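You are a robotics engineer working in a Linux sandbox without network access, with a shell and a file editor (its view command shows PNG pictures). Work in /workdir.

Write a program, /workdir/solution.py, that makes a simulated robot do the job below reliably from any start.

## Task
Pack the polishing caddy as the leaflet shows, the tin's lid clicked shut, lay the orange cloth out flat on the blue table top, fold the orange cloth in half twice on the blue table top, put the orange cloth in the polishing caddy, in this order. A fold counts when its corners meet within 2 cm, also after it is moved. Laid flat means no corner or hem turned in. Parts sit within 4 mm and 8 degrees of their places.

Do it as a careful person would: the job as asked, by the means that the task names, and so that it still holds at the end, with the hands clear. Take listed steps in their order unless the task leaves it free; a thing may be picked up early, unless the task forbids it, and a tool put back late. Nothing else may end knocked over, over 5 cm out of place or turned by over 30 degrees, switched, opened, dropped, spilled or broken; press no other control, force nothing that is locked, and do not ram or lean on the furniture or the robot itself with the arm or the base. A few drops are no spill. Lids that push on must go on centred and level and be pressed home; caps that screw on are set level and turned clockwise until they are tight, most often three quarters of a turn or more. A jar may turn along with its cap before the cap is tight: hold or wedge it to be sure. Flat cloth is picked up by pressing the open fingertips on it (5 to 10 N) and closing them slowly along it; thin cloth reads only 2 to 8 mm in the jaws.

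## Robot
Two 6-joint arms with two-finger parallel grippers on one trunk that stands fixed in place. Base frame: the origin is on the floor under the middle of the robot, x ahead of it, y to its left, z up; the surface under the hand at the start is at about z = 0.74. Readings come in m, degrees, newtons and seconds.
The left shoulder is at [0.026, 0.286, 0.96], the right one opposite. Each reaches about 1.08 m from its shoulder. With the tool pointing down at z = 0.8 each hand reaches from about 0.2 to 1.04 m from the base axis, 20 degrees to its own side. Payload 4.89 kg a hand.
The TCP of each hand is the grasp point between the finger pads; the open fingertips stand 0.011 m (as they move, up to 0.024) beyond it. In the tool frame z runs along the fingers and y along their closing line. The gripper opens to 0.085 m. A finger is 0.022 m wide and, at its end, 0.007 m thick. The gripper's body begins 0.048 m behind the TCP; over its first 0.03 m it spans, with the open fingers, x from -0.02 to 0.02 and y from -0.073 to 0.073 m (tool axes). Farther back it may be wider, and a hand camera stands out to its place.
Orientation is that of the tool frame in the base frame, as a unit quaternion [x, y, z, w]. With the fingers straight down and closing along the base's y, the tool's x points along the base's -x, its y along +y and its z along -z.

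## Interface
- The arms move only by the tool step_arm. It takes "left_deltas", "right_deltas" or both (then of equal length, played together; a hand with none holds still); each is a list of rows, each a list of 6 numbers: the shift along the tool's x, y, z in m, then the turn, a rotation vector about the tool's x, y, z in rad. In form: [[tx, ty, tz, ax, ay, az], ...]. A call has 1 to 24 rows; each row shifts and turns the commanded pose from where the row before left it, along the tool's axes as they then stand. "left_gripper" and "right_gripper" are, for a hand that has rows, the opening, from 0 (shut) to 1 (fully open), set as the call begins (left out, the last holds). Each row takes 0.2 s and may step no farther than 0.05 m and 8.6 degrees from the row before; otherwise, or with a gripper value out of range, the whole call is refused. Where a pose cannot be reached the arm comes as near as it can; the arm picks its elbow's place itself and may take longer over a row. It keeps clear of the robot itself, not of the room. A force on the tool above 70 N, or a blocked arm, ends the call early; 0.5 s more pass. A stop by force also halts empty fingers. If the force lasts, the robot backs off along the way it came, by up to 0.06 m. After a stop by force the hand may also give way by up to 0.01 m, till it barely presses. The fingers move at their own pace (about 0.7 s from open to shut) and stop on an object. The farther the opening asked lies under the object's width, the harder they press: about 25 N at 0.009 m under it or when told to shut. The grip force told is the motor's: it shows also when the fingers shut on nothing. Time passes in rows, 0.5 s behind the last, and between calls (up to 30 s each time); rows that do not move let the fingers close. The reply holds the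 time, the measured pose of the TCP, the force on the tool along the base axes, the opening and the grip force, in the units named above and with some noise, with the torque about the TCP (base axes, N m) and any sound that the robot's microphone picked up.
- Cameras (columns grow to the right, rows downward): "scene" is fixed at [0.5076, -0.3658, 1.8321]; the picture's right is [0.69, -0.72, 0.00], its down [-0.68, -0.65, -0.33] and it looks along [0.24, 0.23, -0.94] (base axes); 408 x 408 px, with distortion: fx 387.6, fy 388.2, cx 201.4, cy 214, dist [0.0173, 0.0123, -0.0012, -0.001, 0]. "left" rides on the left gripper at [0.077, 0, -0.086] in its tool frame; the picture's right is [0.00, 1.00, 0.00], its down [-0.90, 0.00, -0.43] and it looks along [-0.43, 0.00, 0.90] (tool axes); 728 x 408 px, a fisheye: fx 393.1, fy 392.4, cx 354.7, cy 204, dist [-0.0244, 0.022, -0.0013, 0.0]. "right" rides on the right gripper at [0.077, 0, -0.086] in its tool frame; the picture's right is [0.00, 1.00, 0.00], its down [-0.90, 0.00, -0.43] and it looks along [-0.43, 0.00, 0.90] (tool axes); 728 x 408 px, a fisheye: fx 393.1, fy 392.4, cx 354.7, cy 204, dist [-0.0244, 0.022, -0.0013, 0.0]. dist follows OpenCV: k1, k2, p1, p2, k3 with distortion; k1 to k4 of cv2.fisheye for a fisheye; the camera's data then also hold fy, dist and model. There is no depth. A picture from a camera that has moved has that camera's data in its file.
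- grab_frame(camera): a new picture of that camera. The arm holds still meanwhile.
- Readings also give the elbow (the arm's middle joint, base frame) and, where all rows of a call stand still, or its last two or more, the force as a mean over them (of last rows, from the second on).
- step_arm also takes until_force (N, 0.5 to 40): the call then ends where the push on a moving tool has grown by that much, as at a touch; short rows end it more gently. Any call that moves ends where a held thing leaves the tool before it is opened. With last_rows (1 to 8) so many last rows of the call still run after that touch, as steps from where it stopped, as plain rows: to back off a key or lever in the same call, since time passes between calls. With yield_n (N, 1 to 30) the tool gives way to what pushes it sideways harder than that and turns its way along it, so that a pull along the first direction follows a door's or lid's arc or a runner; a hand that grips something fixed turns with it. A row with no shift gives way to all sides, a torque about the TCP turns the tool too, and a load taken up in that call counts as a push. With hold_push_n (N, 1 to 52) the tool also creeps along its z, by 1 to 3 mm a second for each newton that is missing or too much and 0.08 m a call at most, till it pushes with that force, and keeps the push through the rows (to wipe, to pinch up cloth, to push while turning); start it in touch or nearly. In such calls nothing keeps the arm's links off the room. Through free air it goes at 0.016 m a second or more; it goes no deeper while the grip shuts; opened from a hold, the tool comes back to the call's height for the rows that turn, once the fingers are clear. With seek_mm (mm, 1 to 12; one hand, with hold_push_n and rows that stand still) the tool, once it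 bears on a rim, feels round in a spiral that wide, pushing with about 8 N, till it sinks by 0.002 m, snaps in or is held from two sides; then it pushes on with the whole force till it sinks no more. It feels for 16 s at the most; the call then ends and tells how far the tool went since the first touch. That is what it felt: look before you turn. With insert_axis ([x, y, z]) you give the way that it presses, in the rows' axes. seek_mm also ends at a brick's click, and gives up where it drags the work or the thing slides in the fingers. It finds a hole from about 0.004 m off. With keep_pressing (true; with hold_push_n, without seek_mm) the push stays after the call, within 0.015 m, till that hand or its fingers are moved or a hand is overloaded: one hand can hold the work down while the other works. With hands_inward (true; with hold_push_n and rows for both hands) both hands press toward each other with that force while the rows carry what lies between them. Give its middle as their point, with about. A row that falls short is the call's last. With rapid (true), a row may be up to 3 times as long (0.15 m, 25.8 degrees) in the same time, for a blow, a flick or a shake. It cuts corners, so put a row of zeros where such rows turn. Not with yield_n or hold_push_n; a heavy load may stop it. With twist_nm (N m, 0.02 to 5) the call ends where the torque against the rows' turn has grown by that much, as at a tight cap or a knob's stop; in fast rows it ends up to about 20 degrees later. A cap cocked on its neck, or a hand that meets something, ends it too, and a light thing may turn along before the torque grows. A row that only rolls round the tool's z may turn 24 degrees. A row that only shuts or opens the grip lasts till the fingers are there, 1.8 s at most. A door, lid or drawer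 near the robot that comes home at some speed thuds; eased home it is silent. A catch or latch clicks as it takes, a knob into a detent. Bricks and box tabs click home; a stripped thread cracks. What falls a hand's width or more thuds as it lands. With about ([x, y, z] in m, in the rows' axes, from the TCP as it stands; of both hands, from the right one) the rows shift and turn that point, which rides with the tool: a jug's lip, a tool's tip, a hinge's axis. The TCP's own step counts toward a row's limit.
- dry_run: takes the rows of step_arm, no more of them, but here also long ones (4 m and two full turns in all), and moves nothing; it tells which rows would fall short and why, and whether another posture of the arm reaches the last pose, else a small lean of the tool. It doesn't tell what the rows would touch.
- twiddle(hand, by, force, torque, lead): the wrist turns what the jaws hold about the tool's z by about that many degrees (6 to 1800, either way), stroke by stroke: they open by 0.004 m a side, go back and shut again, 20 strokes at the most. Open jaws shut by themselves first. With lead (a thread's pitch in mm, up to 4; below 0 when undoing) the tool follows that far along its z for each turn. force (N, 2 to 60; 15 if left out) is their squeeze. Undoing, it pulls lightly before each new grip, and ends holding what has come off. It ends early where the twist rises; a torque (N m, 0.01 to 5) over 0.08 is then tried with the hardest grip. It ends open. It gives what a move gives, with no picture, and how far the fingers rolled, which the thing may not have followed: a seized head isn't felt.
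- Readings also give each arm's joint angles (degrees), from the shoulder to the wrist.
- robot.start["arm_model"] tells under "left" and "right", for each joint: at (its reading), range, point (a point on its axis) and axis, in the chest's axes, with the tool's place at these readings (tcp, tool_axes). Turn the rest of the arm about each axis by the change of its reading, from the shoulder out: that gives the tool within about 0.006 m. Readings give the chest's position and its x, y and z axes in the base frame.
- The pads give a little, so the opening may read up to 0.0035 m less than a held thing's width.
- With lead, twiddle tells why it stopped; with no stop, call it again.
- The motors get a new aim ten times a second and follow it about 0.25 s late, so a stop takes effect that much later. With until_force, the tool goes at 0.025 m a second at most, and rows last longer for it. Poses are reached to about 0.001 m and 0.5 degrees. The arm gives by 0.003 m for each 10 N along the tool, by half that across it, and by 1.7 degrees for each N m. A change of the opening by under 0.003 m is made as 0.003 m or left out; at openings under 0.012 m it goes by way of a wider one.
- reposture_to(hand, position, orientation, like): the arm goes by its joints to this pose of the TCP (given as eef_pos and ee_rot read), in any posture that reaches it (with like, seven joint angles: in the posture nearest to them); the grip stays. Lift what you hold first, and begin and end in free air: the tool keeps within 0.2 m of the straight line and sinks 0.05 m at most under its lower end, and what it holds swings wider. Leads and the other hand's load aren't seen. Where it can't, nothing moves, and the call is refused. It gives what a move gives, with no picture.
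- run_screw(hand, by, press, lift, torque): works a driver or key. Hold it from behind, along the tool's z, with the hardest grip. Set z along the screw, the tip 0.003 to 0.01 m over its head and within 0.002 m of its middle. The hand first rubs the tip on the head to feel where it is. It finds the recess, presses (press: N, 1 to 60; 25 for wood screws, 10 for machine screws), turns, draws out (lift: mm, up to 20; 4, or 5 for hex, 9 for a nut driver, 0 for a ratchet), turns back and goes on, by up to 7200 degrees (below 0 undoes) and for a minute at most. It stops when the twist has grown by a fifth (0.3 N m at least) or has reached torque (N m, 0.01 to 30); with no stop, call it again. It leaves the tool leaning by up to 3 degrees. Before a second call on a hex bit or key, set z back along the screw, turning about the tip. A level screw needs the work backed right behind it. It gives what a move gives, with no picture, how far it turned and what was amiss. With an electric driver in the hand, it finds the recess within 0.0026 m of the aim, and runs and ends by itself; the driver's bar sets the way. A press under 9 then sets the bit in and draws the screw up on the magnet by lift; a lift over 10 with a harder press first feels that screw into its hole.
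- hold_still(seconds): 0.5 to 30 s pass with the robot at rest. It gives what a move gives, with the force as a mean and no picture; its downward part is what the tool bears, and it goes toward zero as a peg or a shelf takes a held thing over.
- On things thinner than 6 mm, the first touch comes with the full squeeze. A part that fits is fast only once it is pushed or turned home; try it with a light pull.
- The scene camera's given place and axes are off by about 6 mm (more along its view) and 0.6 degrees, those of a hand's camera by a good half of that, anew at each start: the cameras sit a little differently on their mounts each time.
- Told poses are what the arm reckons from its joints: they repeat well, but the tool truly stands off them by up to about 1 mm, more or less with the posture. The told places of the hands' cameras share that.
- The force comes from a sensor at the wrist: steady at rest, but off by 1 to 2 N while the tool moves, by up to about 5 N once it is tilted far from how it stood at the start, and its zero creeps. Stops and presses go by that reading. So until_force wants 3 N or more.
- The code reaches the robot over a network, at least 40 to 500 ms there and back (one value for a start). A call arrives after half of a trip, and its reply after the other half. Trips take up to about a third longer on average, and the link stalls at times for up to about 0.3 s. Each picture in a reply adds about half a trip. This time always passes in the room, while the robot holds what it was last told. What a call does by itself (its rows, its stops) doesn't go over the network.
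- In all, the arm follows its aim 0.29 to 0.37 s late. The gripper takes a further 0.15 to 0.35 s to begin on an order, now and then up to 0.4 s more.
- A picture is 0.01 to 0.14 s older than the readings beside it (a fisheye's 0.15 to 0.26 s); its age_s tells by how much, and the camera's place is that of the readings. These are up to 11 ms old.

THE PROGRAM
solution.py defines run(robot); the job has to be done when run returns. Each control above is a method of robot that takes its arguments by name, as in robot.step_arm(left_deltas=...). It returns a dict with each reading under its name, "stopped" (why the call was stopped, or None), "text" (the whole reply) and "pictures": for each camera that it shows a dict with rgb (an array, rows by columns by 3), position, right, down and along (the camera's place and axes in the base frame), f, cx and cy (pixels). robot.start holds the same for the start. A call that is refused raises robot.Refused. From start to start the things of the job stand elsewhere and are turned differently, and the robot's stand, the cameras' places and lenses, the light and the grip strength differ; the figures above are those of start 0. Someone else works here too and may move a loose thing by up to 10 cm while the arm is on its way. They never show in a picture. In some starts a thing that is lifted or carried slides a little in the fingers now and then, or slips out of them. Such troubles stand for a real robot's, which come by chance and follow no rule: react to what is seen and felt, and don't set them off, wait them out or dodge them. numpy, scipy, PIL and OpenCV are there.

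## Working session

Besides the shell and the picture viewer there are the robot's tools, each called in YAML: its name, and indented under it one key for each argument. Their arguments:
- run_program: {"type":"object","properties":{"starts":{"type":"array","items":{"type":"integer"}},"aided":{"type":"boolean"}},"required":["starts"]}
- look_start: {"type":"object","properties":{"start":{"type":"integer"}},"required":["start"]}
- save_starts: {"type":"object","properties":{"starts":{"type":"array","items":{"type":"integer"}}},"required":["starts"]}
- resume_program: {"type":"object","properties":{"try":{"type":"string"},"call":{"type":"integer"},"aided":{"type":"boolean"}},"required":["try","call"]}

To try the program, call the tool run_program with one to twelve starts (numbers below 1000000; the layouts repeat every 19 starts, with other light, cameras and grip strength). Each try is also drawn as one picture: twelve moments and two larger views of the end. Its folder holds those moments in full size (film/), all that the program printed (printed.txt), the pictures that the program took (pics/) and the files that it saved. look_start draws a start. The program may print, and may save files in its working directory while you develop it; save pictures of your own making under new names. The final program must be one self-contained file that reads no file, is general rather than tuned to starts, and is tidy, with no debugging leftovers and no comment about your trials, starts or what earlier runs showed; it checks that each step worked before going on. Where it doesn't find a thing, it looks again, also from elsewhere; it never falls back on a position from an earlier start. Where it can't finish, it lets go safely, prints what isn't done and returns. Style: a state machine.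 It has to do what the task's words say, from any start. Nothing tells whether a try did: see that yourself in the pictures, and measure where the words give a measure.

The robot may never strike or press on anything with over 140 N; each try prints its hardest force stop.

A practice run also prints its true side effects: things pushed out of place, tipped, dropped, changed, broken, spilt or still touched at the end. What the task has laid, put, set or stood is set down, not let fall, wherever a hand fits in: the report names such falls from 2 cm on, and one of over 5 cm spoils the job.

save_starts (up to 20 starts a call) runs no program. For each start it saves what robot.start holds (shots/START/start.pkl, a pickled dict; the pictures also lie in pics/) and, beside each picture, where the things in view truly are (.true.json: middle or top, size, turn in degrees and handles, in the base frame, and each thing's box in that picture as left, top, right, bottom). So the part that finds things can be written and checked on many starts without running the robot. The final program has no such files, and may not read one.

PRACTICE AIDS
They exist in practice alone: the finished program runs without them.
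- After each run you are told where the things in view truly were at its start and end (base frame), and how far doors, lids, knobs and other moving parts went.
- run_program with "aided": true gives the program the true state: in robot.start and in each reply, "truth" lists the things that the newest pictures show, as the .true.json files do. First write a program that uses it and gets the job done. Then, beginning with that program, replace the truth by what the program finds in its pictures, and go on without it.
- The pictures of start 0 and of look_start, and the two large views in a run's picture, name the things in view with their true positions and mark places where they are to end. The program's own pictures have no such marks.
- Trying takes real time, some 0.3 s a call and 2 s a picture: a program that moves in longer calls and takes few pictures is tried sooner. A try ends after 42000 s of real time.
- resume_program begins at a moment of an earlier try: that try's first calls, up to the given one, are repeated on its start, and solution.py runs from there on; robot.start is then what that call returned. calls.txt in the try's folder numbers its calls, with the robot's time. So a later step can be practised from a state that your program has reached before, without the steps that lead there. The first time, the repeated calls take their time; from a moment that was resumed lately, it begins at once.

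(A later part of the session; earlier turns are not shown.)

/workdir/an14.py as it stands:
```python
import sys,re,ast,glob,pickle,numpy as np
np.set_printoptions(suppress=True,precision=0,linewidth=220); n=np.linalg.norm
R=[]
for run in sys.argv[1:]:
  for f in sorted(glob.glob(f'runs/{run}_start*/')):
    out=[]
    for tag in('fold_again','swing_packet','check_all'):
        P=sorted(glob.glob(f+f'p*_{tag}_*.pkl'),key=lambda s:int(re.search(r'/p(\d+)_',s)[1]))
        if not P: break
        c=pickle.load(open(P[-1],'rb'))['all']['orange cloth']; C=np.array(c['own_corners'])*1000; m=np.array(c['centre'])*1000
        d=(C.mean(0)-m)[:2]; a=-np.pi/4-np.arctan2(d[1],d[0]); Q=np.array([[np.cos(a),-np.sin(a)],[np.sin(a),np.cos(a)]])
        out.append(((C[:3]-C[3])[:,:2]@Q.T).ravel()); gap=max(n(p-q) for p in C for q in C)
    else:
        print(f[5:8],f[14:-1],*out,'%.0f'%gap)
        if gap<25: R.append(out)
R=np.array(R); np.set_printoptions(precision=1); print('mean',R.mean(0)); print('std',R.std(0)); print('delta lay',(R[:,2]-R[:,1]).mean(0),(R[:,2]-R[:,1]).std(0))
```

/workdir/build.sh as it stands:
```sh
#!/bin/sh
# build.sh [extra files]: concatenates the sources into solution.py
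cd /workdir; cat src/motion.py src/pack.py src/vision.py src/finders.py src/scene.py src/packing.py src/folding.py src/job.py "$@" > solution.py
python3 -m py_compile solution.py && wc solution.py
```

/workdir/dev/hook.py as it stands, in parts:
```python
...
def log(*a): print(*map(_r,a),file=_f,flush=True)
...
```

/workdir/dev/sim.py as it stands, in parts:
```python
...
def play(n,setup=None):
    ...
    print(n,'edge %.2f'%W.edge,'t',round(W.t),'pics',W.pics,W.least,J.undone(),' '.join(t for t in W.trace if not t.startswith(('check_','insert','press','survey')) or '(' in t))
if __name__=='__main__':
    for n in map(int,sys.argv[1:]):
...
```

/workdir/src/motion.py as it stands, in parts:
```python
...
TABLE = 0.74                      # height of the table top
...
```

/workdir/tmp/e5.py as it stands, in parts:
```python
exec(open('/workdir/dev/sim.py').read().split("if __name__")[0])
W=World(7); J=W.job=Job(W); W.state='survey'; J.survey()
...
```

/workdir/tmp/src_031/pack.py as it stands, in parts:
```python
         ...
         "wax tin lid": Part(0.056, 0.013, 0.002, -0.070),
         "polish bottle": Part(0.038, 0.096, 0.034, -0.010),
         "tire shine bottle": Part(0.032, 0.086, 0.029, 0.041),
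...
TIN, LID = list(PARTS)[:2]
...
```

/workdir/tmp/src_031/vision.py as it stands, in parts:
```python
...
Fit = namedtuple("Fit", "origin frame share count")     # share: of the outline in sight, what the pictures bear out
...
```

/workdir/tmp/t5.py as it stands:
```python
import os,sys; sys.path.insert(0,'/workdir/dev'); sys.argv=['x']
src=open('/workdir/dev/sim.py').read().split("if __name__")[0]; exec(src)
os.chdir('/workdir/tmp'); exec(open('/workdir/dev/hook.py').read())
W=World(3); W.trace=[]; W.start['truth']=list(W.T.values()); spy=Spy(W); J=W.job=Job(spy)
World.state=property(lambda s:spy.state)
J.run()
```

```bash
cd /workdir; python3 - <<'E'
import glob,re,numpy as np
for f in sorted(glob.glob('runs/02[2-9]*/log.txt')+glob.glob('runs/03*/log.txt')):
    L=open(f).read().split('\n')
    for i,l in enumerate(L):
        if l.startswith('   plan ') and 'set_down' in l:
            p=eval(re.search(r'\[[^]]*\]',l)[0]); lean=round(p[4]*np.cos(np.radians(p[3]))+p[5]*np.sin(np.radians(p[3])))
            if lean==52:
                print(f,l[:120]); 
                for x in L[i-9:i+2]:
                    if x.startswith(('#','!!','   ->')) and ' pic ' not in x: print('    ',x[:170])
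E
```

```text
runs/022_start23/log.txt    plan 8.646 left [0.663, -0.0028, 0.7694, 15.0, 50.2281, 13.4586] [0.6701, -0.0288, 0.7475, 90.0, -0.0, -37.1565] set_
     #165 t242.2 step_arm 3 {} l [0.6657, -0.0011, 0.9294] F[0.3, 0.0, 0.1] w0.068
     #166 t247.9 step_arm 24 {'left_gripper': 0.96} l [0.6629, -0.0021, 0.93] F[-0.7, -1.8, 0.6] w0.082
     #167 t249.0 step_arm 1 {'left_gripper': 0.96} l [0.6627, -0.0025, 0.93] F[-0.3, -1.7, 1.1] w0.082
     #168 t250.5 step_arm 3 {} l [0.6629, -0.0028, 0.8792] F[-0.2, -1.7, 1.0] w0.082
     !! TROUBLE Trouble('the wax tin lid is gone')
runs/022_start23/log.txt    plan 8.646 left [0.663, -0.0028, 0.7694, 15.0, 50.2281, 13.4586] [0.6701, -0.0288, 0.7475, 90.0, -0.0, -37.1565] set_
runs/029_start57/log.txt    plan 8.5645 left [0.7154, 0.2152, 0.7652, 17.6914, 49.5408, 15.8023] [0.7484, 0.1892, 0.7881, 90.0, -0.0, -37.4642] s
     #146 t269.4 fetch 5 {} l [0.7137, 0.2152, 0.7976] F[1.2, 0.3, -1.4] w0.0585
     #147 t271.5 fetch 1 {'until_force': 6} l [0.7138, 0.2152, 0.77] F[1.7, 1.5, -1.6] w0.0585
     #148 t273.3 fetch 1 {'left_gripper': 0.24} l [0.7137, 0.2152, 0.7702] F[1.4, 1.4, -0.8] w0.0308
        -> set_down cpu 0.4
runs/029_start58/log.txt    plan 8.6115 left [0.6481, 0.2835, 0.7659, 8.7212, 51.3988, 7.8846] [0.7001, 0.2193, 0.788, 90.0, -0.0, -37.8745] set_
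     #148 t233.3 fetch 5 {} l [0.648, 0.2852, 0.798] F[-2.0, 1.1, -0.9] w0.0581
     #149 t235.3 fetch 1 {'until_force': 6} l [0.6481, 0.2852, 0.771] F[-2.1, 1.1, -1.4] w0.0581
     #150 t237.0 fetch 1 {'left_gripper': 0.24} l [0.6479, 0.2854, 0.7699] F[-2.1, 1.5, -0.1] w0.0304
        -> set_down cpu 0.3
runs/029_start64/log.txt    plan 9.76 left [0.6394, -0.0401, 0.7667, 18.5575, 49.2962, 16.5493] [0.5982, -0.234, 0.7878, 90.0, -0.0, -38.5636] se
     #158 t229.5 fetch 5 {} l [0.6378, -0.0414, 0.8042] F[0.0, 0.6, 3.0] w0.0644
     #159 t231.6 fetch 1 {'until_force': 6} l [0.6381, -0.0415, 0.7701] F[0.3, 1.0, 3.1] w0.0644
     #160 t233.2 fetch 1 {'left_gripper': 0.31} l [0.6381, -0.0416, 0.7701] F[0.2, 1.0, 3.2] w0.0363
        -> set_down cpu 0.5
```

```bash
cd /workdir; cp tmp/src_031/scene.py src/scene.py; cp tmp/src_031/motion.py src/motion.py; cat > tmp/e6.py <<'E'
exec(open('/workdir/dev/sim.py').read().split("if __name__")[0])
for name,p in ((LID,(1.075,.131)),(LID,(1.09,.2)),(LID,(1.10,.25)),(TIN,(1.075,.131)),('polish bottle',(1.08,.2))):
    def setup(W):
        W.parts[LID]=Fit(np.array([.9,.45,TABLE]),np.eye(3),1,99); W.parts[name]=Fit(np.array([*p,TABLE]),np.eye(3),1,99)
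    try: play(7,setup)
    except Exception as e: print(name,p,repr(e))
E
python3 tmp/e6.py | cut -c1-250
```

```text
7 edge 0.51 t 437 pics 45 (np.float64(0.014), 'fetch', 'left') [] fetchR30 insert(1.3s) fetchL42 set_do fetchR0 fetchR0 fetchR0 fetchL0 set_do fetchR0 fetch inspec spread fold_o pull_s fold_a swing_ take_p carry_ -8 -11 -93 -8 -75 -2 -110 -2 -11 -78 
7 edge 0.51 t 438 pics 45 (np.float64(0.014), 'fetch', 'right') [] fetchR30 insert(1.3s) fetchL42 set_do fetchR0 fetchR0 fetchR0 fetchL0 set_do fetchR0 fetch inspec spread fold_o pull_s fold_a swing_ take_p carry_ -8 -11 -93 -8 -75 -2 -110 -2 -11 -78
7 edge 0.51 t 437 pics 45 (np.float64(0.014), 'fetch', 'right') [] fetchR30 insert(1.3s) fetchL42 set_do fetchR0 fetchR0 fetchR0 fetchL0 set_do fetchR0 fetch inspec spread fold_o pull_s fold_a swing_ take_p carry_ -8 -11 -93 -8 -75 -2 -110 -2 -11 -78
7 edge 0.51 t 457 pics 48 (np.float64(0.015), 'fetch', 'left') [] fetchL42 set_do fetchR0 fetchL0 set_do fetchR0 fetchR0 fetchR0 fetchL0 set_do fetchR0 fetch inspec spread fold_o pull_s fold_a swing_ take_p carry_ -8 -11 -93 -8 -75 -2 -110 -2 -11 -78
7 edge 0.51 t 463 pics 48 (np.float64(0.014), 'fetch', 'right') [] fetchR30 fetchL0 set_do fetchR0 fetchL42 set_do fetchR0 fetchR0 fetchL0 set_do fetchR0 fetch inspec spread fold_o pull_s fold_a swing_ take_p carry_ -8 -11 -93 -8 -75 -2 -110 -2 -11 -
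```

```bash
cd /workdir; ./build.sh dev/hook.py; python3 tmp/t5.py | tail -1
```

```text
 1838 11518 94268 solution.py
The job is done.
```

run_program:
  starts: [83,94,96,97,98,99,100,102,106,109,114,115]
  aided: true

```text
start 83: the program ran to its end; ended at 558 s after 282 calls; force stops 0; side effects: none; picture: runs/033_start83/film.png
truly, at the start (base frame, m): polishing caddy middle [0.816, -0.272, 0.755], turned 93.0 degrees; wax tin middle [0.689, 0.353, 0.757], turned 40.0 degrees; polish bottle middle [0.654, 0.226, 0.788], turned -63.0 degrees; tire shine bottle middle [0.58, 0.271, 0.783], turned -178.0 degrees; glass cleaner bottle middle [0.826, 0.342, 0.778], turned 75.0 degrees; wax tin lid middle [1.017, 0.191, 0.746], turned 154.0 degrees; orange cloth middle [0.732, 0.031, 0.743], its own corners [[0.587, 0.132, 0.741], [0.636, -0.172, 0.747], [0.706, 0.122, 0.742], [0.891, 0.175, 0.741]], 64% lying open; blue table top top [0.91, -0.02, 0.74], turned -90.0 degrees; polishing caddy top [0.85, -0.27, 0.744], turned 93.0 degrees
truly, at the end (base frame, m): polishing caddy middle [0.816, -0.272, 0.755], turned 93.0 degrees; wax tin middle [0.717, -0.348, 0.761], turned 29.0 degrees; polish bottle middle [0.713, -0.288, 0.792], turned -119.0 degrees; tire shine bottle middle [0.709, -0.236, 0.787], turned -117.0 degrees; glass cleaner bottle middle [0.706, -0.193, 0.782], turned 135.0 degrees; wax tin lid middle [0.717, -0.348, 0.775], turned 154.0 degrees; orange cloth middle [0.849, -0.265, 0.754], its own corners [[0.904, -0.186, 0.749], [0.896, -0.176, 0.748], [0.904, -0.179, 0.747], [0.897, -0.181, 0.745]], 24% lying open; blue table top top [0.91, -0.02, 0.74], turned -90.0 degrees; polishing caddy top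 [0.85, -0.27, 0.744], turned 93.0 degrees
The job is done.

start 94: the program ran to its end; ended at 558 s after 488 calls; force stops 0; side effects: none; picture: runs/033_start94/film.png
truly, at the start (base frame, m): polishing caddy middle [0.67, -0.4, 0.755], turned -25.0 degrees; wax tin middle [0.701, 0.393, 0.757], turned -87.0 degrees; polish bottle middle [0.714, 0.212, 0.788], turned 151.0 degrees; tire shine bottle middle [0.928, 0.167, 0.783], turned 119.0 degrees; glass cleaner bottle middle [0.861, 0.141, 0.778], turned 24.0 degrees; wax tin lid middle [0.64, 0.299, 0.746], turned -39.0 degrees; orange cloth middle [0.632, -0.019, 0.743], its own corners [[0.487, 0.082, 0.741], [0.536, -0.221, 0.747], [0.606, 0.072, 0.742], [0.791, 0.126, 0.741]], 64% lying open; blue table top top [0.81, -0.07, 0.74], turned -90.0 degrees; polishing caddy top [0.656, -0.431, 0.744], turned -25.0 degrees
truly, at the end (base frame, m): polishing caddy middle [0.67, -0.4, 0.755], turned -25.0 degrees; wax tin middle [0.652, -0.275, 0.761], turned -69.0 degrees; polish bottle middle [0.705, -0.3, 0.792], turned 136.0 degrees; tire shine bottle middle [0.751, -0.321, 0.787], turned 102.0 degrees; glass cleaner bottle middle [0.793, -0.341, 0.782], turned 128.0 degrees; wax tin lid middle [0.652, -0.275, 0.775], turned -9.0 degrees; orange cloth middle [0.632, -0.019, 0.743], its own corners [[0.487, 0.082, 0.741], [0.536, -0.221, 0.747], [0.606, 0.072, 0.742], [0.791, 0.126, 0.741]], 64% lying open; blue table top top [0.81, -0.07, 0.74], turned -90.0 degrees; polishing caddy top [0.656, -0.43, 0.744], turned -25.0 degrees
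check_seat failed: the glass cleaner bottle is not in its place
survey failed: the cloth or the caddy is not in sight
survey failed: the cloth or the caddy is not in sight
survey failed: the cloth or the caddy is not in sight
survey failed: the cloth or the caddy is not in sight
survey failed: the cloth or the caddy is not in sight
survey failed: the cloth or the caddy is not in sight
survey failed: the cloth or the caddy is not in sight
survey failed: the cloth or the caddy is not in sight
survey failed: the cloth or the caddy is not in sight
survey failed: the cloth or the caddy is not in sight
Not done: the glass cleaner bottle is not in its place; the cloth is not laid flat; the cloth is not folded twice; the cloth does not lie folded in the caddy.

start 96: the program ran to its end; ended at 605 s after 361 calls; force stops 0; side effects: none; picture: runs/033_start96/film.png
truly, at the start (base frame, m): polishing caddy middle [0.699, -0.376, 0.755], turned 5.0 degrees; wax tin middle [0.526, 0.288, 0.757], turned -88.0 degrees; polish bottle middle [0.538, 0.153, 0.788], turned -120.0 degrees; tire shine bottle middle [0.725, 0.394, 0.783], turned -28.0 degrees; glass cleaner bottle middle [0.89, 0.328, 0.778], turned 91.0 degrees; wax tin lid middle [0.708, 0.238, 0.746], turned -127.0 degrees; orange cloth middle [0.615, -0.025, 0.743], its own corners [[0.468, 0.074, 0.741], [0.521, -0.228, 0.747], [0.588, 0.065, 0.742], [0.772, 0.122, 0.741]], 64% lying open; blue table top top [0.86, -0.07, 0.74], turned -90.0 degrees; polishing caddy top [0.702, -0.41, 0.744], turned 5.0 degrees; caddy leaflet middle [1.004, -0.39, 0.873], turned -108.0 degrees
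truly, at the end (base frame, m): polishing caddy middle [0.699, -0.376, 0.755], turned 5.0 degrees; wax tin middle [0.621, -0.279, 0.761], turned -29.0 degrees; polish bottle middle [0.68, -0.273, 0.792], turned -120.0 degrees; tire shine bottle middle [0.73, -0.268, 0.787], turned -42.0 degrees; glass cleaner bottle middle [0.775, -0.264, 0.782], turned 60.0 degrees; wax tin lid middle [0.621, -0.279, 0.775], turned 143.0 degrees; orange cloth middle [0.708, -0.424, 0.753], its own corners [[0.604, -0.339, 0.745], [0.609, -0.337, 0.753], [0.616, -0.347, 0.762], [0.838, -0.462, 0.751]], 34% lying open; blue table top top [0.86, -0.07, 0.74], turned -90.0 degrees; polishing caddy top [0.702, -0.41, 0.744], turned 5.0 degrees
Not done: the cloth does not lie folded in the caddy.

start 97: the program ran to its end; ended at 433 s after 264 calls; force stops 0; side effects: none; picture: runs/033_start97/film.png
truly, at the start (base frame, m): polishing caddy middle [0.623, -0.321, 0.755], turned 49.0 degrees; wax tin middle [0.487, 0.24, 0.757], turned -153.0 degrees; polish bottle middle [0.779, 0.235, 0.788], turned -23.0 degrees; tire shine bottle middle [0.774, 0.176, 0.783], turned 100.0 degrees; glass cleaner bottle middle [0.606, 0.449, 0.778], turned 156.0 degrees; wax tin lid middle [0.381, 0.307, 0.746], turned 125.0 degrees; orange cloth middle [0.532, 0.081, 0.743], its own corners [[0.387, 0.182, 0.741], [0.436, -0.122, 0.747], [0.506, 0.172, 0.742], [0.691, 0.225, 0.741]], 64% lying open; blue table top top [0.71, 0.03, 0.74], turned -90.0 degrees; polishing caddy top [0.649, -0.343, 0.744], turned 49.0 degrees
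truly, at the end (base frame, m): polishing caddy middle [0.623, -0.321, 0.755], turned 49.0 degrees; wax tin middle [0.5, -0.305, 0.761], turned 162.0 degrees; polish bottle middle [0.537, -0.259, 0.792], turned -52.0 degrees; tire shine bottle middle [0.57, -0.222, 0.787], turned 130.0 degrees; glass cleaner bottle middle [0.602, -0.187, 0.782], turned 141.0 degrees; wax tin lid middle [0.5, -0.305, 0.775], turned 80.0 degrees; orange cloth middle [0.644, -0.354, 0.751], its own corners [[0.543, -0.346, 0.75], [0.542, -0.347, 0.748], [0.537, -0.347, 0.747], [0.542, -0.344, 0.745]], 27% lying open; blue table top top [0.71, 0.03, 0.74], turned -90.0 degrees; polishing caddy top [0.649, -0.343, 0.744], turned 49.0 degrees
The job is done.

start 98: the program ran to its end; ended at 515 s after 263 calls; force stops 0; side effects: none; picture: runs/033_start98/film.png
truly, at the start (base frame, m): polishing caddy middle [0.593, -0.405, 0.755], turned -18.0 degrees; wax tin middle [0.592, 0.236, 0.757], turned -125.0 degrees; polish bottle middle [0.66, 0.149, 0.788], turned 153.0 degrees; tire shine bottle middle [0.724, 0.156, 0.783], turned -27.0 degrees; glass cleaner bottle middle [0.583, 0.358, 0.778], turned -3.0 degrees; wax tin lid middle [0.749, 0.343, 0.746], turned 26.0 degrees; orange cloth middle [0.582, -0.019, 0.743], its own corners [[0.437, 0.082, 0.741], [0.486, -0.221, 0.747], [0.556, 0.072, 0.742], [0.741, 0.126, 0.741]], 64% lying open; blue table top top [0.76, -0.07, 0.74], turned -90.0 degrees; polishing caddy top [0.582, -0.437, 0.744], turned -18.0 degrees; caddy leaflet middle [0.902, -0.336, 0.873], turned -86.0 degrees
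truly, at the end (base frame, m): polishing caddy middle [0.593, -0.405, 0.755], turned -18.0 degrees; wax tin middle [0.561, -0.282, 0.761], turned -63.0 degrees; polish bottle middle [0.617, -0.302, 0.792], turned 138.0 degrees; tire shine bottle middle [0.665, -0.317, 0.787], turned -41.0 degrees; glass cleaner bottle middle [0.709, -0.332, 0.782], turned -63.0 degrees; wax tin lid middle [0.561, -0.282, 0.775], turned 57.0 degrees; orange cloth middle [0.577, -0.433, 0.753], its own corners [[0.531, -0.341, 0.749], [0.529, -0.345, 0.747], [0.527, -0.349, 0.746], [0.538, -0.342, 0.747]], 24% lying open; blue table top top [0.76, -0.07, 0.74], turned -90.0 degrees; polishing caddy top [0.583, -0.437, 0.744], turned -18.0 degrees; caddy leaflet middle [0.902, -0.336, 0.873], turned -86.0 degrees
The job is done.

start 99: the program ran to its end; ended at 526 s after 301 calls; force stops 0; side effects: none; picture: runs/033_start99/film.png
truly, at the start (base frame, m): polishing caddy middle [0.63, -0.284, 0.755], turned 142.0 degrees; wax tin middle [0.527, 0.323, 0.757], turned -117.0 degrees; polish bottle middle [0.567, 0.542, 0.788], turned -83.0 degrees; tire shine bottle middle [0.745, 0.13, 0.783], turned -78.0 degrees; glass cleaner bottle middle [0.505, 0.425, 0.778], turned -67.0 degrees; wax tin lid middle [0.742, 0.356, 0.746], turned -139.0 degrees; orange cloth middle [0.488, 0.151, 0.743], its own corners [[0.342, 0.252, 0.741], [0.392, -0.051, 0.747], [0.462, 0.242, 0.742], [0.647, 0.297, 0.741]], 64% lying open; blue table top top [0.71, 0.08, 0.74], turned -90.0 degrees; polishing caddy top [0.651, -0.257, 0.744], turned 142.0 degrees; caddy leaflet middle [0.961, -0.083, 0.873], turned -83.0 degrees
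truly, at the end (base frame, m): polishing caddy middle [0.631, -0.276, 0.755], turned 142.0 degrees; wax tin middle [0.624, -0.402, 0.761], turned -100.0 degrees; polish bottle middle [0.575, -0.366, 0.792], turned -112.0 degrees; tire shine bottle middle [0.534, -0.335, 0.787], turned -94.0 degrees; glass cleaner bottle middle [0.498, -0.307, 0.782], turned -113.0 degrees; wax tin lid middle [0.624, -0.402, 0.775], turned -121.0 degrees; orange cloth middle [0.655, -0.247, 0.753], its own corners [[0.641, -0.15, 0.749], [0.63, -0.151, 0.748], [0.634, -0.148, 0.747], [0.636, -0.151, 0.745]], 24% lying open; blue table top top [0.71, 0.08, 0.74], turned -90.0 degrees; polishing caddy top [0.652, -0.25, 0.744], turned 142.0 degrees
The job is done.

start 100: the program ran to its end; ended at 481 s after 268 calls; force stops 0; side effects: none; picture: runs/033_start100/film.png
truly, at the start (base frame, m): polishing caddy middle [0.564, -0.453, 0.755], turned 170.0 degrees; wax tin middle [0.753, 0.336, 0.757], turned 64.0 degrees; polish bottle middle [0.592, 0.206, 0.788], turned -119.0 degrees; tire shine bottle middle [0.58, 0.375, 0.783], turned 3.0 degrees; glass cleaner bottle middle [0.614, 0.323, 0.778], turned -44.0 degrees; wax tin lid middle [0.416, 0.161, 0.746], turned -5.0 degrees; orange cloth middle [0.522, -0.012, 0.743], its own corners [[0.38, 0.095, 0.741], [0.417, -0.21, 0.747], [0.5, 0.08, 0.742], [0.686, 0.126, 0.741]], 64% lying open; blue table top top [0.76, -0.07, 0.74], turned -90.0 degrees; polishing caddy top [0.57, -0.419, 0.744], turned 170.0 degrees; caddy leaflet middle [0.857, -0.388, 0.873], turned -82.0 degrees
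truly, at the end (base frame, m): polishing caddy middle [0.564, -0.452, 0.755], turned 170.0 degrees; wax tin middle [0.615, -0.567, 0.761], turned 94.0 degrees; polish bottle middle [0.555, -0.556, 0.792], turned -134.0 degrees; tire shine bottle middle [0.506, -0.548, 0.787], turned -71.0 degrees; glass cleaner bottle middle [0.46, -0.541, 0.782], turned -44.0 degrees; wax tin lid middle [0.615, -0.567, 0.775], turned 9.0 degrees; orange cloth middle [0.569, -0.411, 0.755], its own corners [[0.501, -0.342, 0.749], [0.5, -0.339, 0.747], [0.503, -0.335, 0.747], [0.506, -0.341, 0.745]], 23% lying open; blue table top top [0.76, -0.07, 0.74], turned -90.0 degrees; polishing caddy top [0.57, -0.419, 0.744], turned 170.0 degrees; caddy leaflet middle [0.857, -0.388, 0.873], turned -82.0 degrees
The job is done.

start 102: the program ran to its end; ended at 476 s after 289 calls; force stops 0; side effects: none; picture: runs/033_start102/film.png
truly, at the start (base frame, m): polishing caddy middle [0.816, -0.272, 0.755], turned 93.0 degrees; wax tin middle [0.689, 0.353, 0.757], turned 40.0 degrees; polish bottle middle [0.654, 0.226, 0.788], turned -63.0 degrees; tire shine bottle middle [0.58, 0.271, 0.783], turned -178.0 degrees; glass cleaner bottle middle [0.826, 0.342, 0.778], turned 75.0 degrees; wax tin lid middle [1.017, 0.191, 0.746], turned 154.0 degrees; orange cloth middle [0.732, 0.031, 0.743], its own corners [[0.587, 0.132, 0.741], [0.636, -0.172, 0.747], [0.706, 0.122, 0.742], [0.891, 0.175, 0.741]], 64% lying open; blue table top top [0.91, -0.02, 0.74], turned -90.0 degrees; polishing caddy top [0.85, -0.27, 0.744], turned 93.0 degrees
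truly, at the end (base frame, m): polishing caddy middle [0.817, -0.272, 0.755], turned 93.0 degrees; wax tin middle [0.717, -0.347, 0.761], turned 24.0 degrees; polish bottle middle [0.713, -0.288, 0.792], turned -123.0 degrees; tire shine bottle middle [0.709, -0.236, 0.787], turned -117.0 degrees; glass cleaner bottle middle [0.707, -0.193, 0.782], turned 135.0 degrees; wax tin lid middle [0.717, -0.347, 0.775], turned 163.0 degrees; orange cloth middle [0.852, -0.263, 0.751], its own corners [[0.919, -0.191, 0.75], [0.922, -0.19, 0.749], [0.927, -0.19, 0.747], [0.927, -0.198, 0.745]], 27% lying open; blue table top top [0.91, -0.02, 0.74], turned -90.0 degrees; polishing caddy top [0.851, -0.27, 0.744], turned 93.0 degrees
The job is done.

start 106: the program ran to its end; ended at 650 s after 320 calls; force stops 0; side effects: none; picture: runs/033_start106/film.png
truly, at the start (base frame, m): polishing caddy middle [0.805, -0.267, 0.755], turned 99.0 degrees; wax tin middle [0.939, 0.28, 0.757], turned -146.0 degrees; polish bottle middle [0.794, 0.336, 0.788], turned 120.0 degrees; tire shine bottle middle [0.783, 0.419, 0.783], turned 79.0 degrees; glass cleaner bottle middle [0.586, 0.299, 0.778], turned 29.0 degrees; wax tin lid middle [0.95, 0.423, 0.746], turned -61.0 degrees; orange cloth middle [0.732, 0.131, 0.743], its own corners [[0.586, 0.232, 0.741], [0.636, -0.071, 0.747], [0.706, 0.222, 0.742], [0.891, 0.276, 0.741]], 64% lying open; blue table top top [0.91, 0.08, 0.74], turned -90.0 degrees; polishing caddy top [0.839, -0.262, 0.744], turned 99.0 degrees
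truly, at the end (base frame, m): polishing caddy middle [0.806, -0.267, 0.755], turned 100.0 degrees; wax tin middle [0.716, -0.354, 0.761], turned -178.0 degrees; polish bottle middle [0.704, -0.294, 0.792], turned 15.0 degrees; tire shine bottle middle [0.697, -0.243, 0.787], turned -8.0 degrees; glass cleaner bottle middle [0.688, -0.2, 0.782], turned 72.0 degrees; wax tin lid middle [0.716, -0.354, 0.775], turned -76.0 degrees; orange cloth middle [0.841, -0.248, 0.751], its own corners [[0.901, -0.173, 0.75], [0.903, -0.167, 0.747], [0.905, -0.169, 0.745], [0.91, -0.177, 0.745]], 27% lying open; blue table top top [0.91, 0.08, 0.74], turned -90.0 degrees; polishing caddy top [0.839, -0.262, 0.744], turned 100.0 degrees
The job is done.

start 109: the program ran to its end; ended at 469 s after 279 calls; force stops 0; side effects: none; picture: runs/033_start109/film.png
truly, at the start (base frame, m): polishing caddy middle [0.635, -0.522, 0.755], turned -17.0 degrees; wax tin middle [0.928, 0.146, 0.757], turned -17.0 degrees; polish bottle middle [0.833, 0.165, 0.788], turned -128.0 degrees; tire shine bottle middle [0.808, 0.301, 0.783], turned 19.0 degrees; glass cleaner bottle middle [0.501, 0.132, 0.778], turned -75.0 degrees; wax tin lid middle [0.624, 0.15, 0.746], turned 179.0 degrees; orange cloth middle [0.637, -0.061, 0.743], its own corners [[0.5, 0.052, 0.741], [0.524, -0.255, 0.747], [0.619, 0.031, 0.742], [0.807, 0.07, 0.741]], 63% lying open; blue table top top [0.86, -0.12, 0.74], turned -90.0 degrees; polishing caddy top [0.625, -0.555, 0.744], turned -17.0 degrees
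truly, at the end (base frame, m): polishing caddy middle [0.635, -0.521, 0.755], turned -17.0 degrees; wax tin middle [0.599, -0.399, 0.761], turned -33.0 degrees; polish bottle middle [0.656, -0.418, 0.792], turned -144.0 degrees; tire shine bottle middle [0.704, -0.431, 0.787], turned -26.0 degrees; glass cleaner bottle middle [0.749, -0.445, 0.782], turned -105.0 degrees; wax tin lid middle [0.599, -0.399, 0.775], turned -166.0 degrees; orange cloth middle [0.621, -0.544, 0.749], its own corners [[0.592, -0.444, 0.75], [0.592, -0.443, 0.748], [0.571, -0.448, 0.747], [0.586, -0.443, 0.745]], 27% lying open; blue table top top [0.86, -0.12, 0.74], turned -90.0 degrees; polishing caddy top [0.625, -0.553, 0.744], turned -17.0 degrees
The job is done.

start 114: the program ran to its end; ended at 472 s after 273 calls; force stops 0; side effects: none; picture: runs/033_start114/film.png
truly, at the start (base frame, m): polishing caddy middle [0.774, -0.425, 0.755], turned 73.0 degrees; wax tin middle [0.716, 0.205, 0.757], turned 72.0 degrees; polish bottle middle [0.591, 0.156, 0.788], turned 44.0 degrees; tire shine bottle middle [0.856, 0.299, 0.783], turned 56.0 degrees; glass cleaner bottle middle [0.691, 0.088, 0.778], turned -173.0 degrees; wax tin lid middle [0.939, 0.093, 0.746], turned -137.0 degrees; orange cloth middle [0.732, -0.069, 0.743], its own corners [[0.587, 0.032, 0.741], [0.636, -0.271, 0.747], [0.706, 0.022, 0.742], [0.891, 0.076, 0.741]], 64% lying open; blue table top top [0.91, -0.12, 0.74], turned -90.0 degrees; polishing caddy top [0.807, -0.435, 0.744], turned 73.0 degrees
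truly, at the end (base frame, m): polishing caddy middle [0.774, -0.425, 0.755], turned 73.0 degrees; wax tin middle [0.655, -0.46, 0.761], turned 70.0 degrees; polish bottle middle [0.671, -0.403, 0.792], turned 74.0 degrees; tire shine bottle middle [0.686, -0.355, 0.787], turned 115.0 degrees; glass cleaner bottle middle [0.7, -0.313, 0.782], turned -115.0 degrees; wax tin lid middle [0.655, -0.46, 0.775], turned -152.0 degrees; orange cloth middle [0.798, -0.45, 0.751], its own corners [[0.706, -0.492, 0.749], [0.701, -0.489, 0.748], [0.702, -0.484, 0.747], [0.707, -0.476, 0.745]], 26% lying open; blue table top top [0.91, -0.12, 0.74], turned -90.0 degrees; polishing caddy top [0.807, -0.435, 0.744], turned 73.0 degrees
The job is done.

start 115: the program ran to its end; ended at 505 s after 279 calls; force stops 0; side effects: none; picture: runs/033_start115/film.png
truly, at the start (base frame, m): polishing caddy middle [0.699, -0.376, 0.755], turned 5.0 degrees; wax tin middle [0.526, 0.289, 0.757], turned -88.0 degrees; polish bottle middle [0.538, 0.153, 0.788], turned -120.0 degrees; tire shine bottle middle [0.725, 0.394, 0.783], turned -28.0 degrees; glass cleaner bottle middle [0.89, 0.328, 0.778], turned 91.0 degrees; wax tin lid middle [0.708, 0.239, 0.746], turned -127.0 degrees; orange cloth middle [0.615, -0.025, 0.743], its own corners [[0.468, 0.075, 0.741], [0.521, -0.228, 0.747], [0.588, 0.065, 0.742], [0.772, 0.122, 0.741]], 64% lying open; blue table top top [0.86, -0.07, 0.74], turned -90.0 degrees; polishing caddy top [0.702, -0.41, 0.744], turned 5.0 degrees
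truly, at the end (base frame, m): polishing caddy middle [0.699, -0.376, 0.755], turned 5.0 degrees; wax tin middle [0.621, -0.277, 0.761], turned -28.0 degrees; polish bottle middle [0.68, -0.273, 0.792], turned -124.0 degrees; tire shine bottle middle [0.731, -0.267, 0.787], turned -57.0 degrees; glass cleaner bottle middle [0.777, -0.263, 0.782], turned 61.0 degrees; wax tin lid middle [0.621, -0.277, 0.775], turned 140.0 degrees; orange cloth middle [0.7, -0.413, 0.748], its own corners [[0.633, -0.332, 0.75], [0.622, -0.334, 0.747], [0.62, -0.343, 0.746], [0.63, -0.334, 0.746]], 27% lying open; blue table top top [0.86, -0.07, 0.74], turned -90.0 degrees; polishing caddy top [0.702, -0.41, 0.744], turned 5.0 degrees
The job is done.
```

```bash
cd /workdir; python3 an6.py 033 96 109 114 115 106 99; python3 an10.py 033; python3 an14.py 033; grep -n -E "^==|update_|TROUBLE| pic |caddy \[" runs/033_start94/log.txt | awk '/check_seat glass/{f=1} f' | head -30 | cut -c1-150
```

```text
96 inspec/1 maxerr 6 | spread/1 maxerr 4 | f1/1 B-A 13,-37 C-D 17,-10 | spread/1 maxerr 3 | spread/1 maxerr 5 | spread/2 maxerr 6 | f1/1 B-A -8,1 C-D -7,-7 | pull/1 errN -2,-1 -4,6 errF -4,0 4,7 over -304 | fold_a/1 [171] 140,-98 133,-102 135,-95 | swing_/1 [168] -131,-98 -141,-90 -136,-93 seen-D 65,2 | check_/3 [264] -234,123 -229,125 -222,115
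109 inspec/1 maxerr 10 | spread/1 maxerr 4 | f1/1 B-A 7,-2 C-D 10,6 | pull/1 errN 7,-3 -1,2 errF -11,-5 -2,0 over 18 | fold_a/1 [18] 0,-3 -2,-5 10,9 | swing_/1 [16] -7,5 -6,5 -1,-10 seen-D -1,-7 | check_/1 [21] 6,-1 6,0 -15,-5
114 inspec/1 maxerr 10 | spread/1 maxerr 6 | f1/2 B-A 2,-6 C-D 4,-6 | pull/1 errN 4,0 -5,6 errF 1,2 0,2 over 19 | fold_a/1 [11] 8,-2 6,-9 4,-7 | swing_/1 [10] -3,-7 -9,-5 -7,-3 seen-D -8,-2 | check_/1 [16] -1,-16 -6,-13 -5,-8
115 inspec/1 maxerr 7 | spread/1 maxerr 3 | f1/1 B-A 9,-5 C-D 12,4 | pull/1 errN 2,-1 -3,6 errF -2,0 -3,0 over 20 | fold_a/1 [13] 2,-3 11,-3 11,6 | swing_/1 [14] -6,1 -8,-9 0,-12 seen-D -8,-5 | check_/1 [17] 3,2 -8,0 -10,-9
106 inspec/1 maxerr 49 | spread/1 maxerr 2 | f1/1 B-A -1,-4 C-D 4,-8 | pull/1 errN 0,2 -2,8 errF -3,1 3,7 over 19 | fold_a/1 [9] -3,-5 1,-8 4,-7 | swing_/1 [11] -6,5 -8,0 -8,-3 seen-D -7,1 | check_/1 [12] -9,4 -7,10 -5,8
99 inspec/1 maxerr 9 | spread/1 maxerr 4 | f1/1 B-A -2,1 C-D 3,-5 | pull/1 errN 3,-1 0,3 errF -1,0 0,1 over 17 | fold_a/1 [11] -8,-4 -1,-3 3,-4 | swing_/1 [11] -4,9 -3,1 -5,-2 seen-D -5,1 | check_/1 [11] 5,1 -6,0 -2,3
start | right: across, inset, w, Fz | left: same | near-len far-len zmax | outcome right, left (along y, shear x)
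033/100 1 | R  -1.5 15.7 w4.0,2.4 F 9.0 | L  -2.7 17.5 w4.8,2.4 F 9.6 | 310 307 [1 5 1 2] | [ 0 -2] [ 2 -7] own 0
033/102 1 | R  -2.1 16.1 w12.9,2.4 F 8.9 | L  -4.1 18.8 w14.3,2.8 F 8.6 | 311 311 [1 4 1 1] | [-1  1] [ 0 -7] own 0
033/106 1 | R  -3.4 17.7 w5.3,2.4 F 8.3 | L  -2.3 14.8 w2.9,2.9 F 9.7 | 309 309 [1 5 6 1] | [-1 -4] [ 4 -8] own 0
033/109 1 | R  -3.3 17.7 w4.6,2.3 F 8.8 | L  -2.9 17.1 w4.2,2.7 F10.5 | 310 307 [1 1 1 2] | [ 7 -2] [10  6] own 0
033/114 1 | R  -4.3 16.7 w4.5,2.8 F 9.2 | L  -3.0 15.0 w5.3,2.5 F12.2 | 311 308 [1 1 3 2] | [ 2 -6] [ 4 -6] own 0
033/115 1 | R  -2.9 17.4 w4.7,2.5 F 9.5 | L  -3.2 16.1 w4.7,2.5 F12.0 | 308 308 [1 4 1 2] | [ 9 -5] [12  4] own 0
033/83 1 | R  -1.5 17.3 w3.4,2.3 F 9.8 | L  -5.3 16.6 w8.4,2.3 F 8.3 | 309 308 [1 5 1 1] | [-2  1] [  0 -10] own 0
033/96 1 | R  -5.6 16.0 w3.6,2.9 F 8.4 | L  -4.4 17.3 w6.0,2.4 F 9.1 | 312 306 [1 1 1 2] | [ 13 -37] [ 17 -10] own 0
033/96 2 | R  -4.1 18.0 w16.8,2.4 F 9.8 | L  -0.6 14.9 w6.5,2.4 F 9.1 | 306 306 [ 7  3 14  6] | [-7 -7] [-8  1] own 3
033/97 1 | R  -2.3 15.0 w3.6,2.9 F 9.6 | L  -4.3 18.8 w11.9,2.5 F 8.9 | 310 308 [1 4 1 2] | [ 1 -2] [ 2 -7] own 0
033/98 1 | R  -2.8 16.5 w4.3,2.5 F 9.4 | L  -0.9 14.9 w11.5,11.2 F 9.6 | 309 302 [1 5 1 2] | [6 0] [10  7] own 0
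033/99 1 | R  -1.4 17.6 w2.9,2.9 F10.1 | L  -4.7 16.2 w2.4,2.4 F11.1 | 311 307 [1 4 1 3] | [-2  1] [ 3 -5] own 0
033 100 [ 4. -0.  3. -6.  2. -8.] [ 4. -1.  4. -6.  2. -8.] [ 5.  1.  6. -2.  3. -6.] 8
033 102 [-4. -2. -4. -7.  1. -8.] [-4. -2. -3. -6.  1. -7.] [7. 8. 8. 5. 8. 0.] 12
033 106 [-3. -5.  2. -8.  4. -7.] [-3. -7.  2. -8.  5. -7.] [ 5.  9. 11.  6.  8.  4.] 12
033 109 [-0. -3. -3. -5. 11.  7.] [-3. -8. -3. -7. 10.  2.] [-6. -2. -5. -3. 11. 11.] 22
033 114 [ 8. -1.  7. -8.  5. -6.] [ 7. -2.  7. -8.  4. -6.] [15.  6. 14. -0.  9. -1.] 17
033 115 [ 2. -3. 11. -4. 11.  5.] [ 1. -6. 11. -5. 12.  3.] [-3. -2.  8.  0. 10.  9.] 17
033 83 [-11.  -5.  -0.  -5.   0. -10.] [-11.  -8.   2.  -5.   0.  -9.] [-7. -6.  5. -0.  0. -7.] 13
033 96 [144. -93. 137. -97. 138. -90.] [139. -87. 135. -99. 136. -93.] [247. -94. 242. -96. 234. -87.] 264
033 97 [ 0. -2.  0. -6.  3. -7.] [ 1. -4.  0. -5.  2. -7.] [ 1.  2.  2.  2.  6. -1.] 7
033 98 [ 7.  3.  7.  3. 11.  8.] [ 6.  1.  5.  3. 10.  7.] [ 7.  1.  8.  6.  8. 10.] 13
033 99 [-8. -5. -1. -3.  3. -4.] [-8. -6. -0. -3.  3. -4.] [-4. -4.  5.  3.  3. -1.] 11
mean [[-0.4 -2.3  2.2 -4.8  5.3 -2.9]
 [-0.9 -4.2  2.5 -5.   4.9 -3.7]
 [ 2.   1.4  6.1  1.8  6.8  1.8]]
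std [[5.9 2.5 4.5 3.1 4.1 6.5]
 [5.5 3.1 4.1 3.1 3.9 5.2]
 [6.5 4.6 5.  3.  3.3 6.2]]
delta lay [2.9 5.6 3.7 6.8 1.9 5.4] [4.6 4.4 4.2 3.2 2.7 2.9]
303:== check_seat glass cleaner bottle call 174
304:#176 pic p38_check_seat_r
305:   . update_caddy True [0.6886, -0.4392, -114.6409]
306:   . update_part glass cleaner bottle True [0.7872, -0.3379, 0.7489] 0.99 0.63 False
309:#180 pic p39_check_seat_r
310:   . update_caddy True [0.6752, -0.3988, 155.3851]
311:   . update_part glass cleaner bottle True [0.7931, -0.3409, 0.7589] 0.979 0.84 False
313:#183 pic p40_check_seat_r
314:   . update_caddy False [0.6752, -0.3988, 155.3851]
315:!! TROUBLE Trouble('the glass cleaner bottle is not in its place')
316:   caddy [0.6752, -0.3988, 155.3851] err [5.2, 1.2] -179.6149
318:== recover  call 183
323:   caddy [0.6752, -0.3988, 155.3851] err [5.2, 1.2] -179.6149
329:== survey  call 188
331:#191 pic p41_survey_l
332:#193 pic p42_survey_r
334:#196 pic p43_survey_l
335:#198 pic p44_survey_r
337:#201 pic p45_survey_l
338:#203 pic p46_survey_r
340:#206 pic p47_survey_l
341:#208 pic p48_survey_r
343:#211 pic p49_survey_l
344:#213 pic p50_survey_r
345:   . update_caddy False [0.6752, -0.3988, 155.3851]
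346:!! TROUBLE Trouble('the cloth or the caddy is not in sight')
347:   caddy [0.6752, -0.3988, 155.3851] err [5.2, 1.2] -179.6149
357:== recover  call 213
362:   caddy [0.6752, -0.3988, 155.3851] err [5.2, 1.2] -179.6149
368:== survey  call 218
```

```bash
cd /workdir; sed -n '1,94p' src/finders.py
```

```text
# ---------------------------------------------------------------- finding things

def bottle(colour, radius, shoulder, neck_radius, neck, top):
    return [turned_piece([(radius, 0.001), (radius, shoulder), (neck_radius, neck)], colour),
            turned_piece([(0.009, neck), (0.009, top)], "pale")]


WAX = turned_piece([(0.0236, 0.0335)], "gold", False)
SHAPES = dict(zip(PARTS, (
    [turned_piece([(0.0272, 0.002), (0.0272, 0.016)], "gold"), turned_piece([(0.0275, 0.016), (0.0275, 0.033)], None), WAX],
    [turned_piece([(0.0277, 0.0), (0.0277, 0.012), (0.0265, 0.013)], "gold")],
    bottle("red", 0.019, 0.0685, 0.009, 0.081, 0.0945),
    bottle("purple", 0.0158, 0.0585, 0.0085, 0.0715, 0.0845),
    bottle("teal", 0.013, 0.049, 0.0065, 0.0612, 0.0745))))
TWIN = {TIN: LID, LID: TIN}       # these two look alike from above
NOTHING = Fit(np.zeros(3), np.eye(3), 0.0, 0)
# corners: run anticlockwise; exact: the same, where the hems' lines cross; whole: none of the cloth is out of sight
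Cloth = namedtuple("Cloth", "corners exact area whole")


def body(name, place):
    return place.origin + np.vstack([piece.points for piece in SHAPES[name]]) @ place.frame.T


def upright(place):
    return place.frame[2, 2] > 0.98


def sure(found, share=0.6):
    return found.share > share and found.count >= 15


def find_edge(views):
    """The x of the table's front edge, from cameras that stand over the table."""
    grid, votes = ground(0.2, 0.7, -0.5, 0.5, 0.002), 0
    xs = grid[0, :, 0]
    for view in views:
        top = view.sample(view.mask("table"), grid) > 0.5
        floor = view.sees(grid) & ~grow(top, 1)
        votes += (np.roll(top, -3, 1) & np.roll(floor, 3, 1)).sum(0) * (xs < view.origin[0] - 0.02)
    if votes.max() < 100:
        raise Trouble("the table's edge is not in sight")
    near = (votes > votes.max() / 2) & (abs(xs - xs[votes.argmax()]) < 0.012)
    return np.average(xs[near], weights=votes[near])


def find_leaflet(views, edge):
    """Posts that stand for the leaflet, which leans back from its lower edge."""
    grid = ground(edge + 0.2, edge + 0.74, -0.58, 0.45, 0.005)
    paper = blobs(grow(grow(survey_map(views, "white", grid) > 0.6, 1), -1), 150)
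    if not paper:
        return np.zeros((0, 4))
    corners = spots(grid, cv2.approxPolyDP(cv2.convexHull(cells(np.any(paper, 0)).astype(np.float32)), 2.0, True)[:, 0])
    a, b = max(zip(corners, np.roll(corners, -1, 0)), key=lambda side: side[0][1] - side[1][1])
    half = max(0.42 - norm(a - b) / 2, 0.21)
    sheet = [outline(rectangle(near, 0.19 - near, -half, half, z), 0.03) for near, z in ((0.0, 0.06), (0.03, 0.15), (0.06, 0.265))]
    return as_posts(np.vstack(sheet) @ turn(heading(a - b) - 90).T + (a + b) / 2, 0.01)


def fit_caddy(views, guess, packed, loose=0.004, spans=(8, 4, 2, 2)):
    boxes = [Piece(box_points([-0.11, 0.11], ys, [0.0, top - TABLE]), "shade", True)
             for ys, top in (([-0.1405, 0.0705], RIM), ([0.0705, 0.1405], BLOCK))]
    wells = [turned_piece([(part.width / 2 + 0.001, BLOCK - TABLE)], "shade", False, (part.well, WELL_ROW, 0.0))
             for name, part in PARTS.items() if name != LID and name not in packed]
    return fit(views, boxes + wells, at(guess, TABLE), turn(guess[2]), [loose, loose, 0, 0, 0, loose * 400], spans)


def find_caddy(views, edge, packed, known=None):
    """Looks for a dark oblong on the table; its wells, or how it stood before, tell which end is which."""
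    size, best = 0.006, (0, None)
    grid, around = ground(edge - 0.1, edge + 0.75, -0.9, 0.35, size, TABLE + 0.015), ground(-0.18, 0.181, -0.18, 0.181, size)
    dark = np.nan_to_num(survey_map(views, "black", grid) - survey_map(views, "table", grid)) * (grid[..., 0] > edge)
    for yaw in range(0, 180, 4):
        outside = (abs(around @ turn(yaw))[..., :2] - [0.11, 0.14]).max(-1)
        score = cv2.filter2D(dark, -1, np.where(outside < 0, 1.0, -1.0 * (outside < 0.025)), borderType=cv2.BORDER_CONSTANT)
        if score.max() > best[0]:
            best = score.max(), at(grid.reshape(-1, 3)[score.argmax()], yaw)
    if best[1] is None:
        return NOTHING
    guess = best[1]
    yaws = [guess[2], guess[2] - 180] if known is None else [known[2] + wrap(guess[2] - known[2], 180)]
    return max((fit_caddy(views, at(guess, yaw), packed, 0.008, (16, 8, 4, 2, 2)) for yaw in yaws), key=lambda found: found.count)


def sightings(views, name, edge):
    """Patches of the part's colour and about its size, as points at its height; the best seen come first."""
    part, found = PARTS[name], []
    colour = "yellow" if name in TWIN else SHAPES[name][0].colour
    for view in views:
        for blob in blobs(grow(grow(grow(view.mask(colour) * view.clear > 0, -1), 5), -4), 120):
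            points = view.on_plane(cells(blob)[::3], TABLE + min(part.height * 0.9, 0.035))
            middle = points.mean(0)
```

```bash
cd /workdir; cat tmp/mk16.py; cat dev/e16.py; ls dev; cat tmp/c6.py | head -30
```

```text
import sys,pickle
S=[16,35,54,73,92,111,130,149,168,187,206,225]
K={round(float(pickle.load(open(f'shots/{s}/start.pkl','rb'))['pictures']['scene']['position'].sum()),4):i for i,s in enumerate(S)}
s=''.join(open(f'src/{f}.py').read() for f in 'motion pack vision finders scene packing folding job'.split())
def rep(a,b):
    global s
    assert s.count(a)==1,a; s=s.replace(a,b)
rep('max(0.08, self.leftmost(x + 0.34) + 0.2)','0.0')
rep('x = max(scene.edge + 0.03, 0.40) + 0.16','x = 0.62')
rep('max(0.04, self.leftmost(x + 0.2) + 0.13) - 0.042 + length','0.04')
rep('along * 0.017 - across * 0.002, "left": (c + d) / 2 - along * 0.017 - across * 0.003','along * 0.0165 + across * V[1]/1000, "left": (c + d) / 2 - along * 0.0165 + across * V[2]/1000')
rep('self.pinch(points, across, 90, 0.05, 8)','self.pinch(points, across, 90, V[0]/1000, V[3])')
rep('inward * 0.0135','inward * 0.0145')
h=open('dev/hook.py').read().replace("        if hs and s.state in CLOTHY","        if 0 and s.state in CLOTHY").replace("d.update(s.job.cameras.get(camera,{}))","")
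open('solution.py','w').write(s+h+open('dev/e16.py').read()+f'\nKEYS={K}\nVARS={sys.argv[1]}\n')

def run(robot):
    global V
    V=VARS[KEYS[round(float(robot.start['pictures']['scene']['position'].sum()),4)]]
    spy=Spy(robot); J=spy.job=Job(spy); S=J.scene; T=spy.T; log('VAR',V)
    S.edge=0.46; S.caddy=np.array([0.789,-0.351,21.])
    def true_cloth(*a):
        J.arms.rest(); C=np.array(spy.T['orange cloth']['own_corners']); spy.cloth('   CLOTH'); C[:,2]=TABLE+.003
        S.cloth=Cloth(C,C,.1,True); return 'x'
    def look_true(*a):
        spy.grab_frame('scene'); return true_cloth()
    J.inspect_cloth=look_true; J.leftmost=lambda x:-1
    global hems
    hems=lambda c:[(c[3],c[0])]
    true_cloth(); J.spread(); J.fold_once(); J.arms.rest()
cam.py
cl4.py
cl5.py
d1.py
d2.py
data.py
e1.py
e10.py
e11.py
e12.py
e13.py
e14.py
e15.py
e16.py
e2.py
e3.py
e4.py
e5.py
e6.py
e7.py
e8.py
e9.py
fake.py
fake2.py
hook.py
lib0.py
lib1.py
lib2.py
off.py
p1.py
sim.py
exec(open('/workdir/dev/off.py').read())
ims=[]
def cr(v,name,half=50,k=3):
    c=v.pixels(np.array(v.all[name]['centre'])).astype(int)+half; im=np.pad(img(v),((half,)*2,(half,)*2,(0,0)))
    return cv2.resize(im[c[1]-half:c[1]+half,c[0]-half:c[0]+half],(280,280),interpolation=cv2.INTER_CUBIC)
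for pat,half in (('p14_*',70),('p15_*',130),('p16_*',40),('p18_*',40),('p46_*',70),('p47_*',130),('p50_*',40),('p52_*',40),('p60_*',70),('p61_*',130)):
    v=views('022',23,pat)[0]; print(v.name[-20:],v.all[LID]['tilt']); ims.append(cr(v,LID,half))
for s in (23,24,26,28,30):
    v=views('022',s,'p10_*')[0]; ims.append(cr(v,TIN,70))
mont(ims,'/workdir/tmp/m.png',5,1)
```

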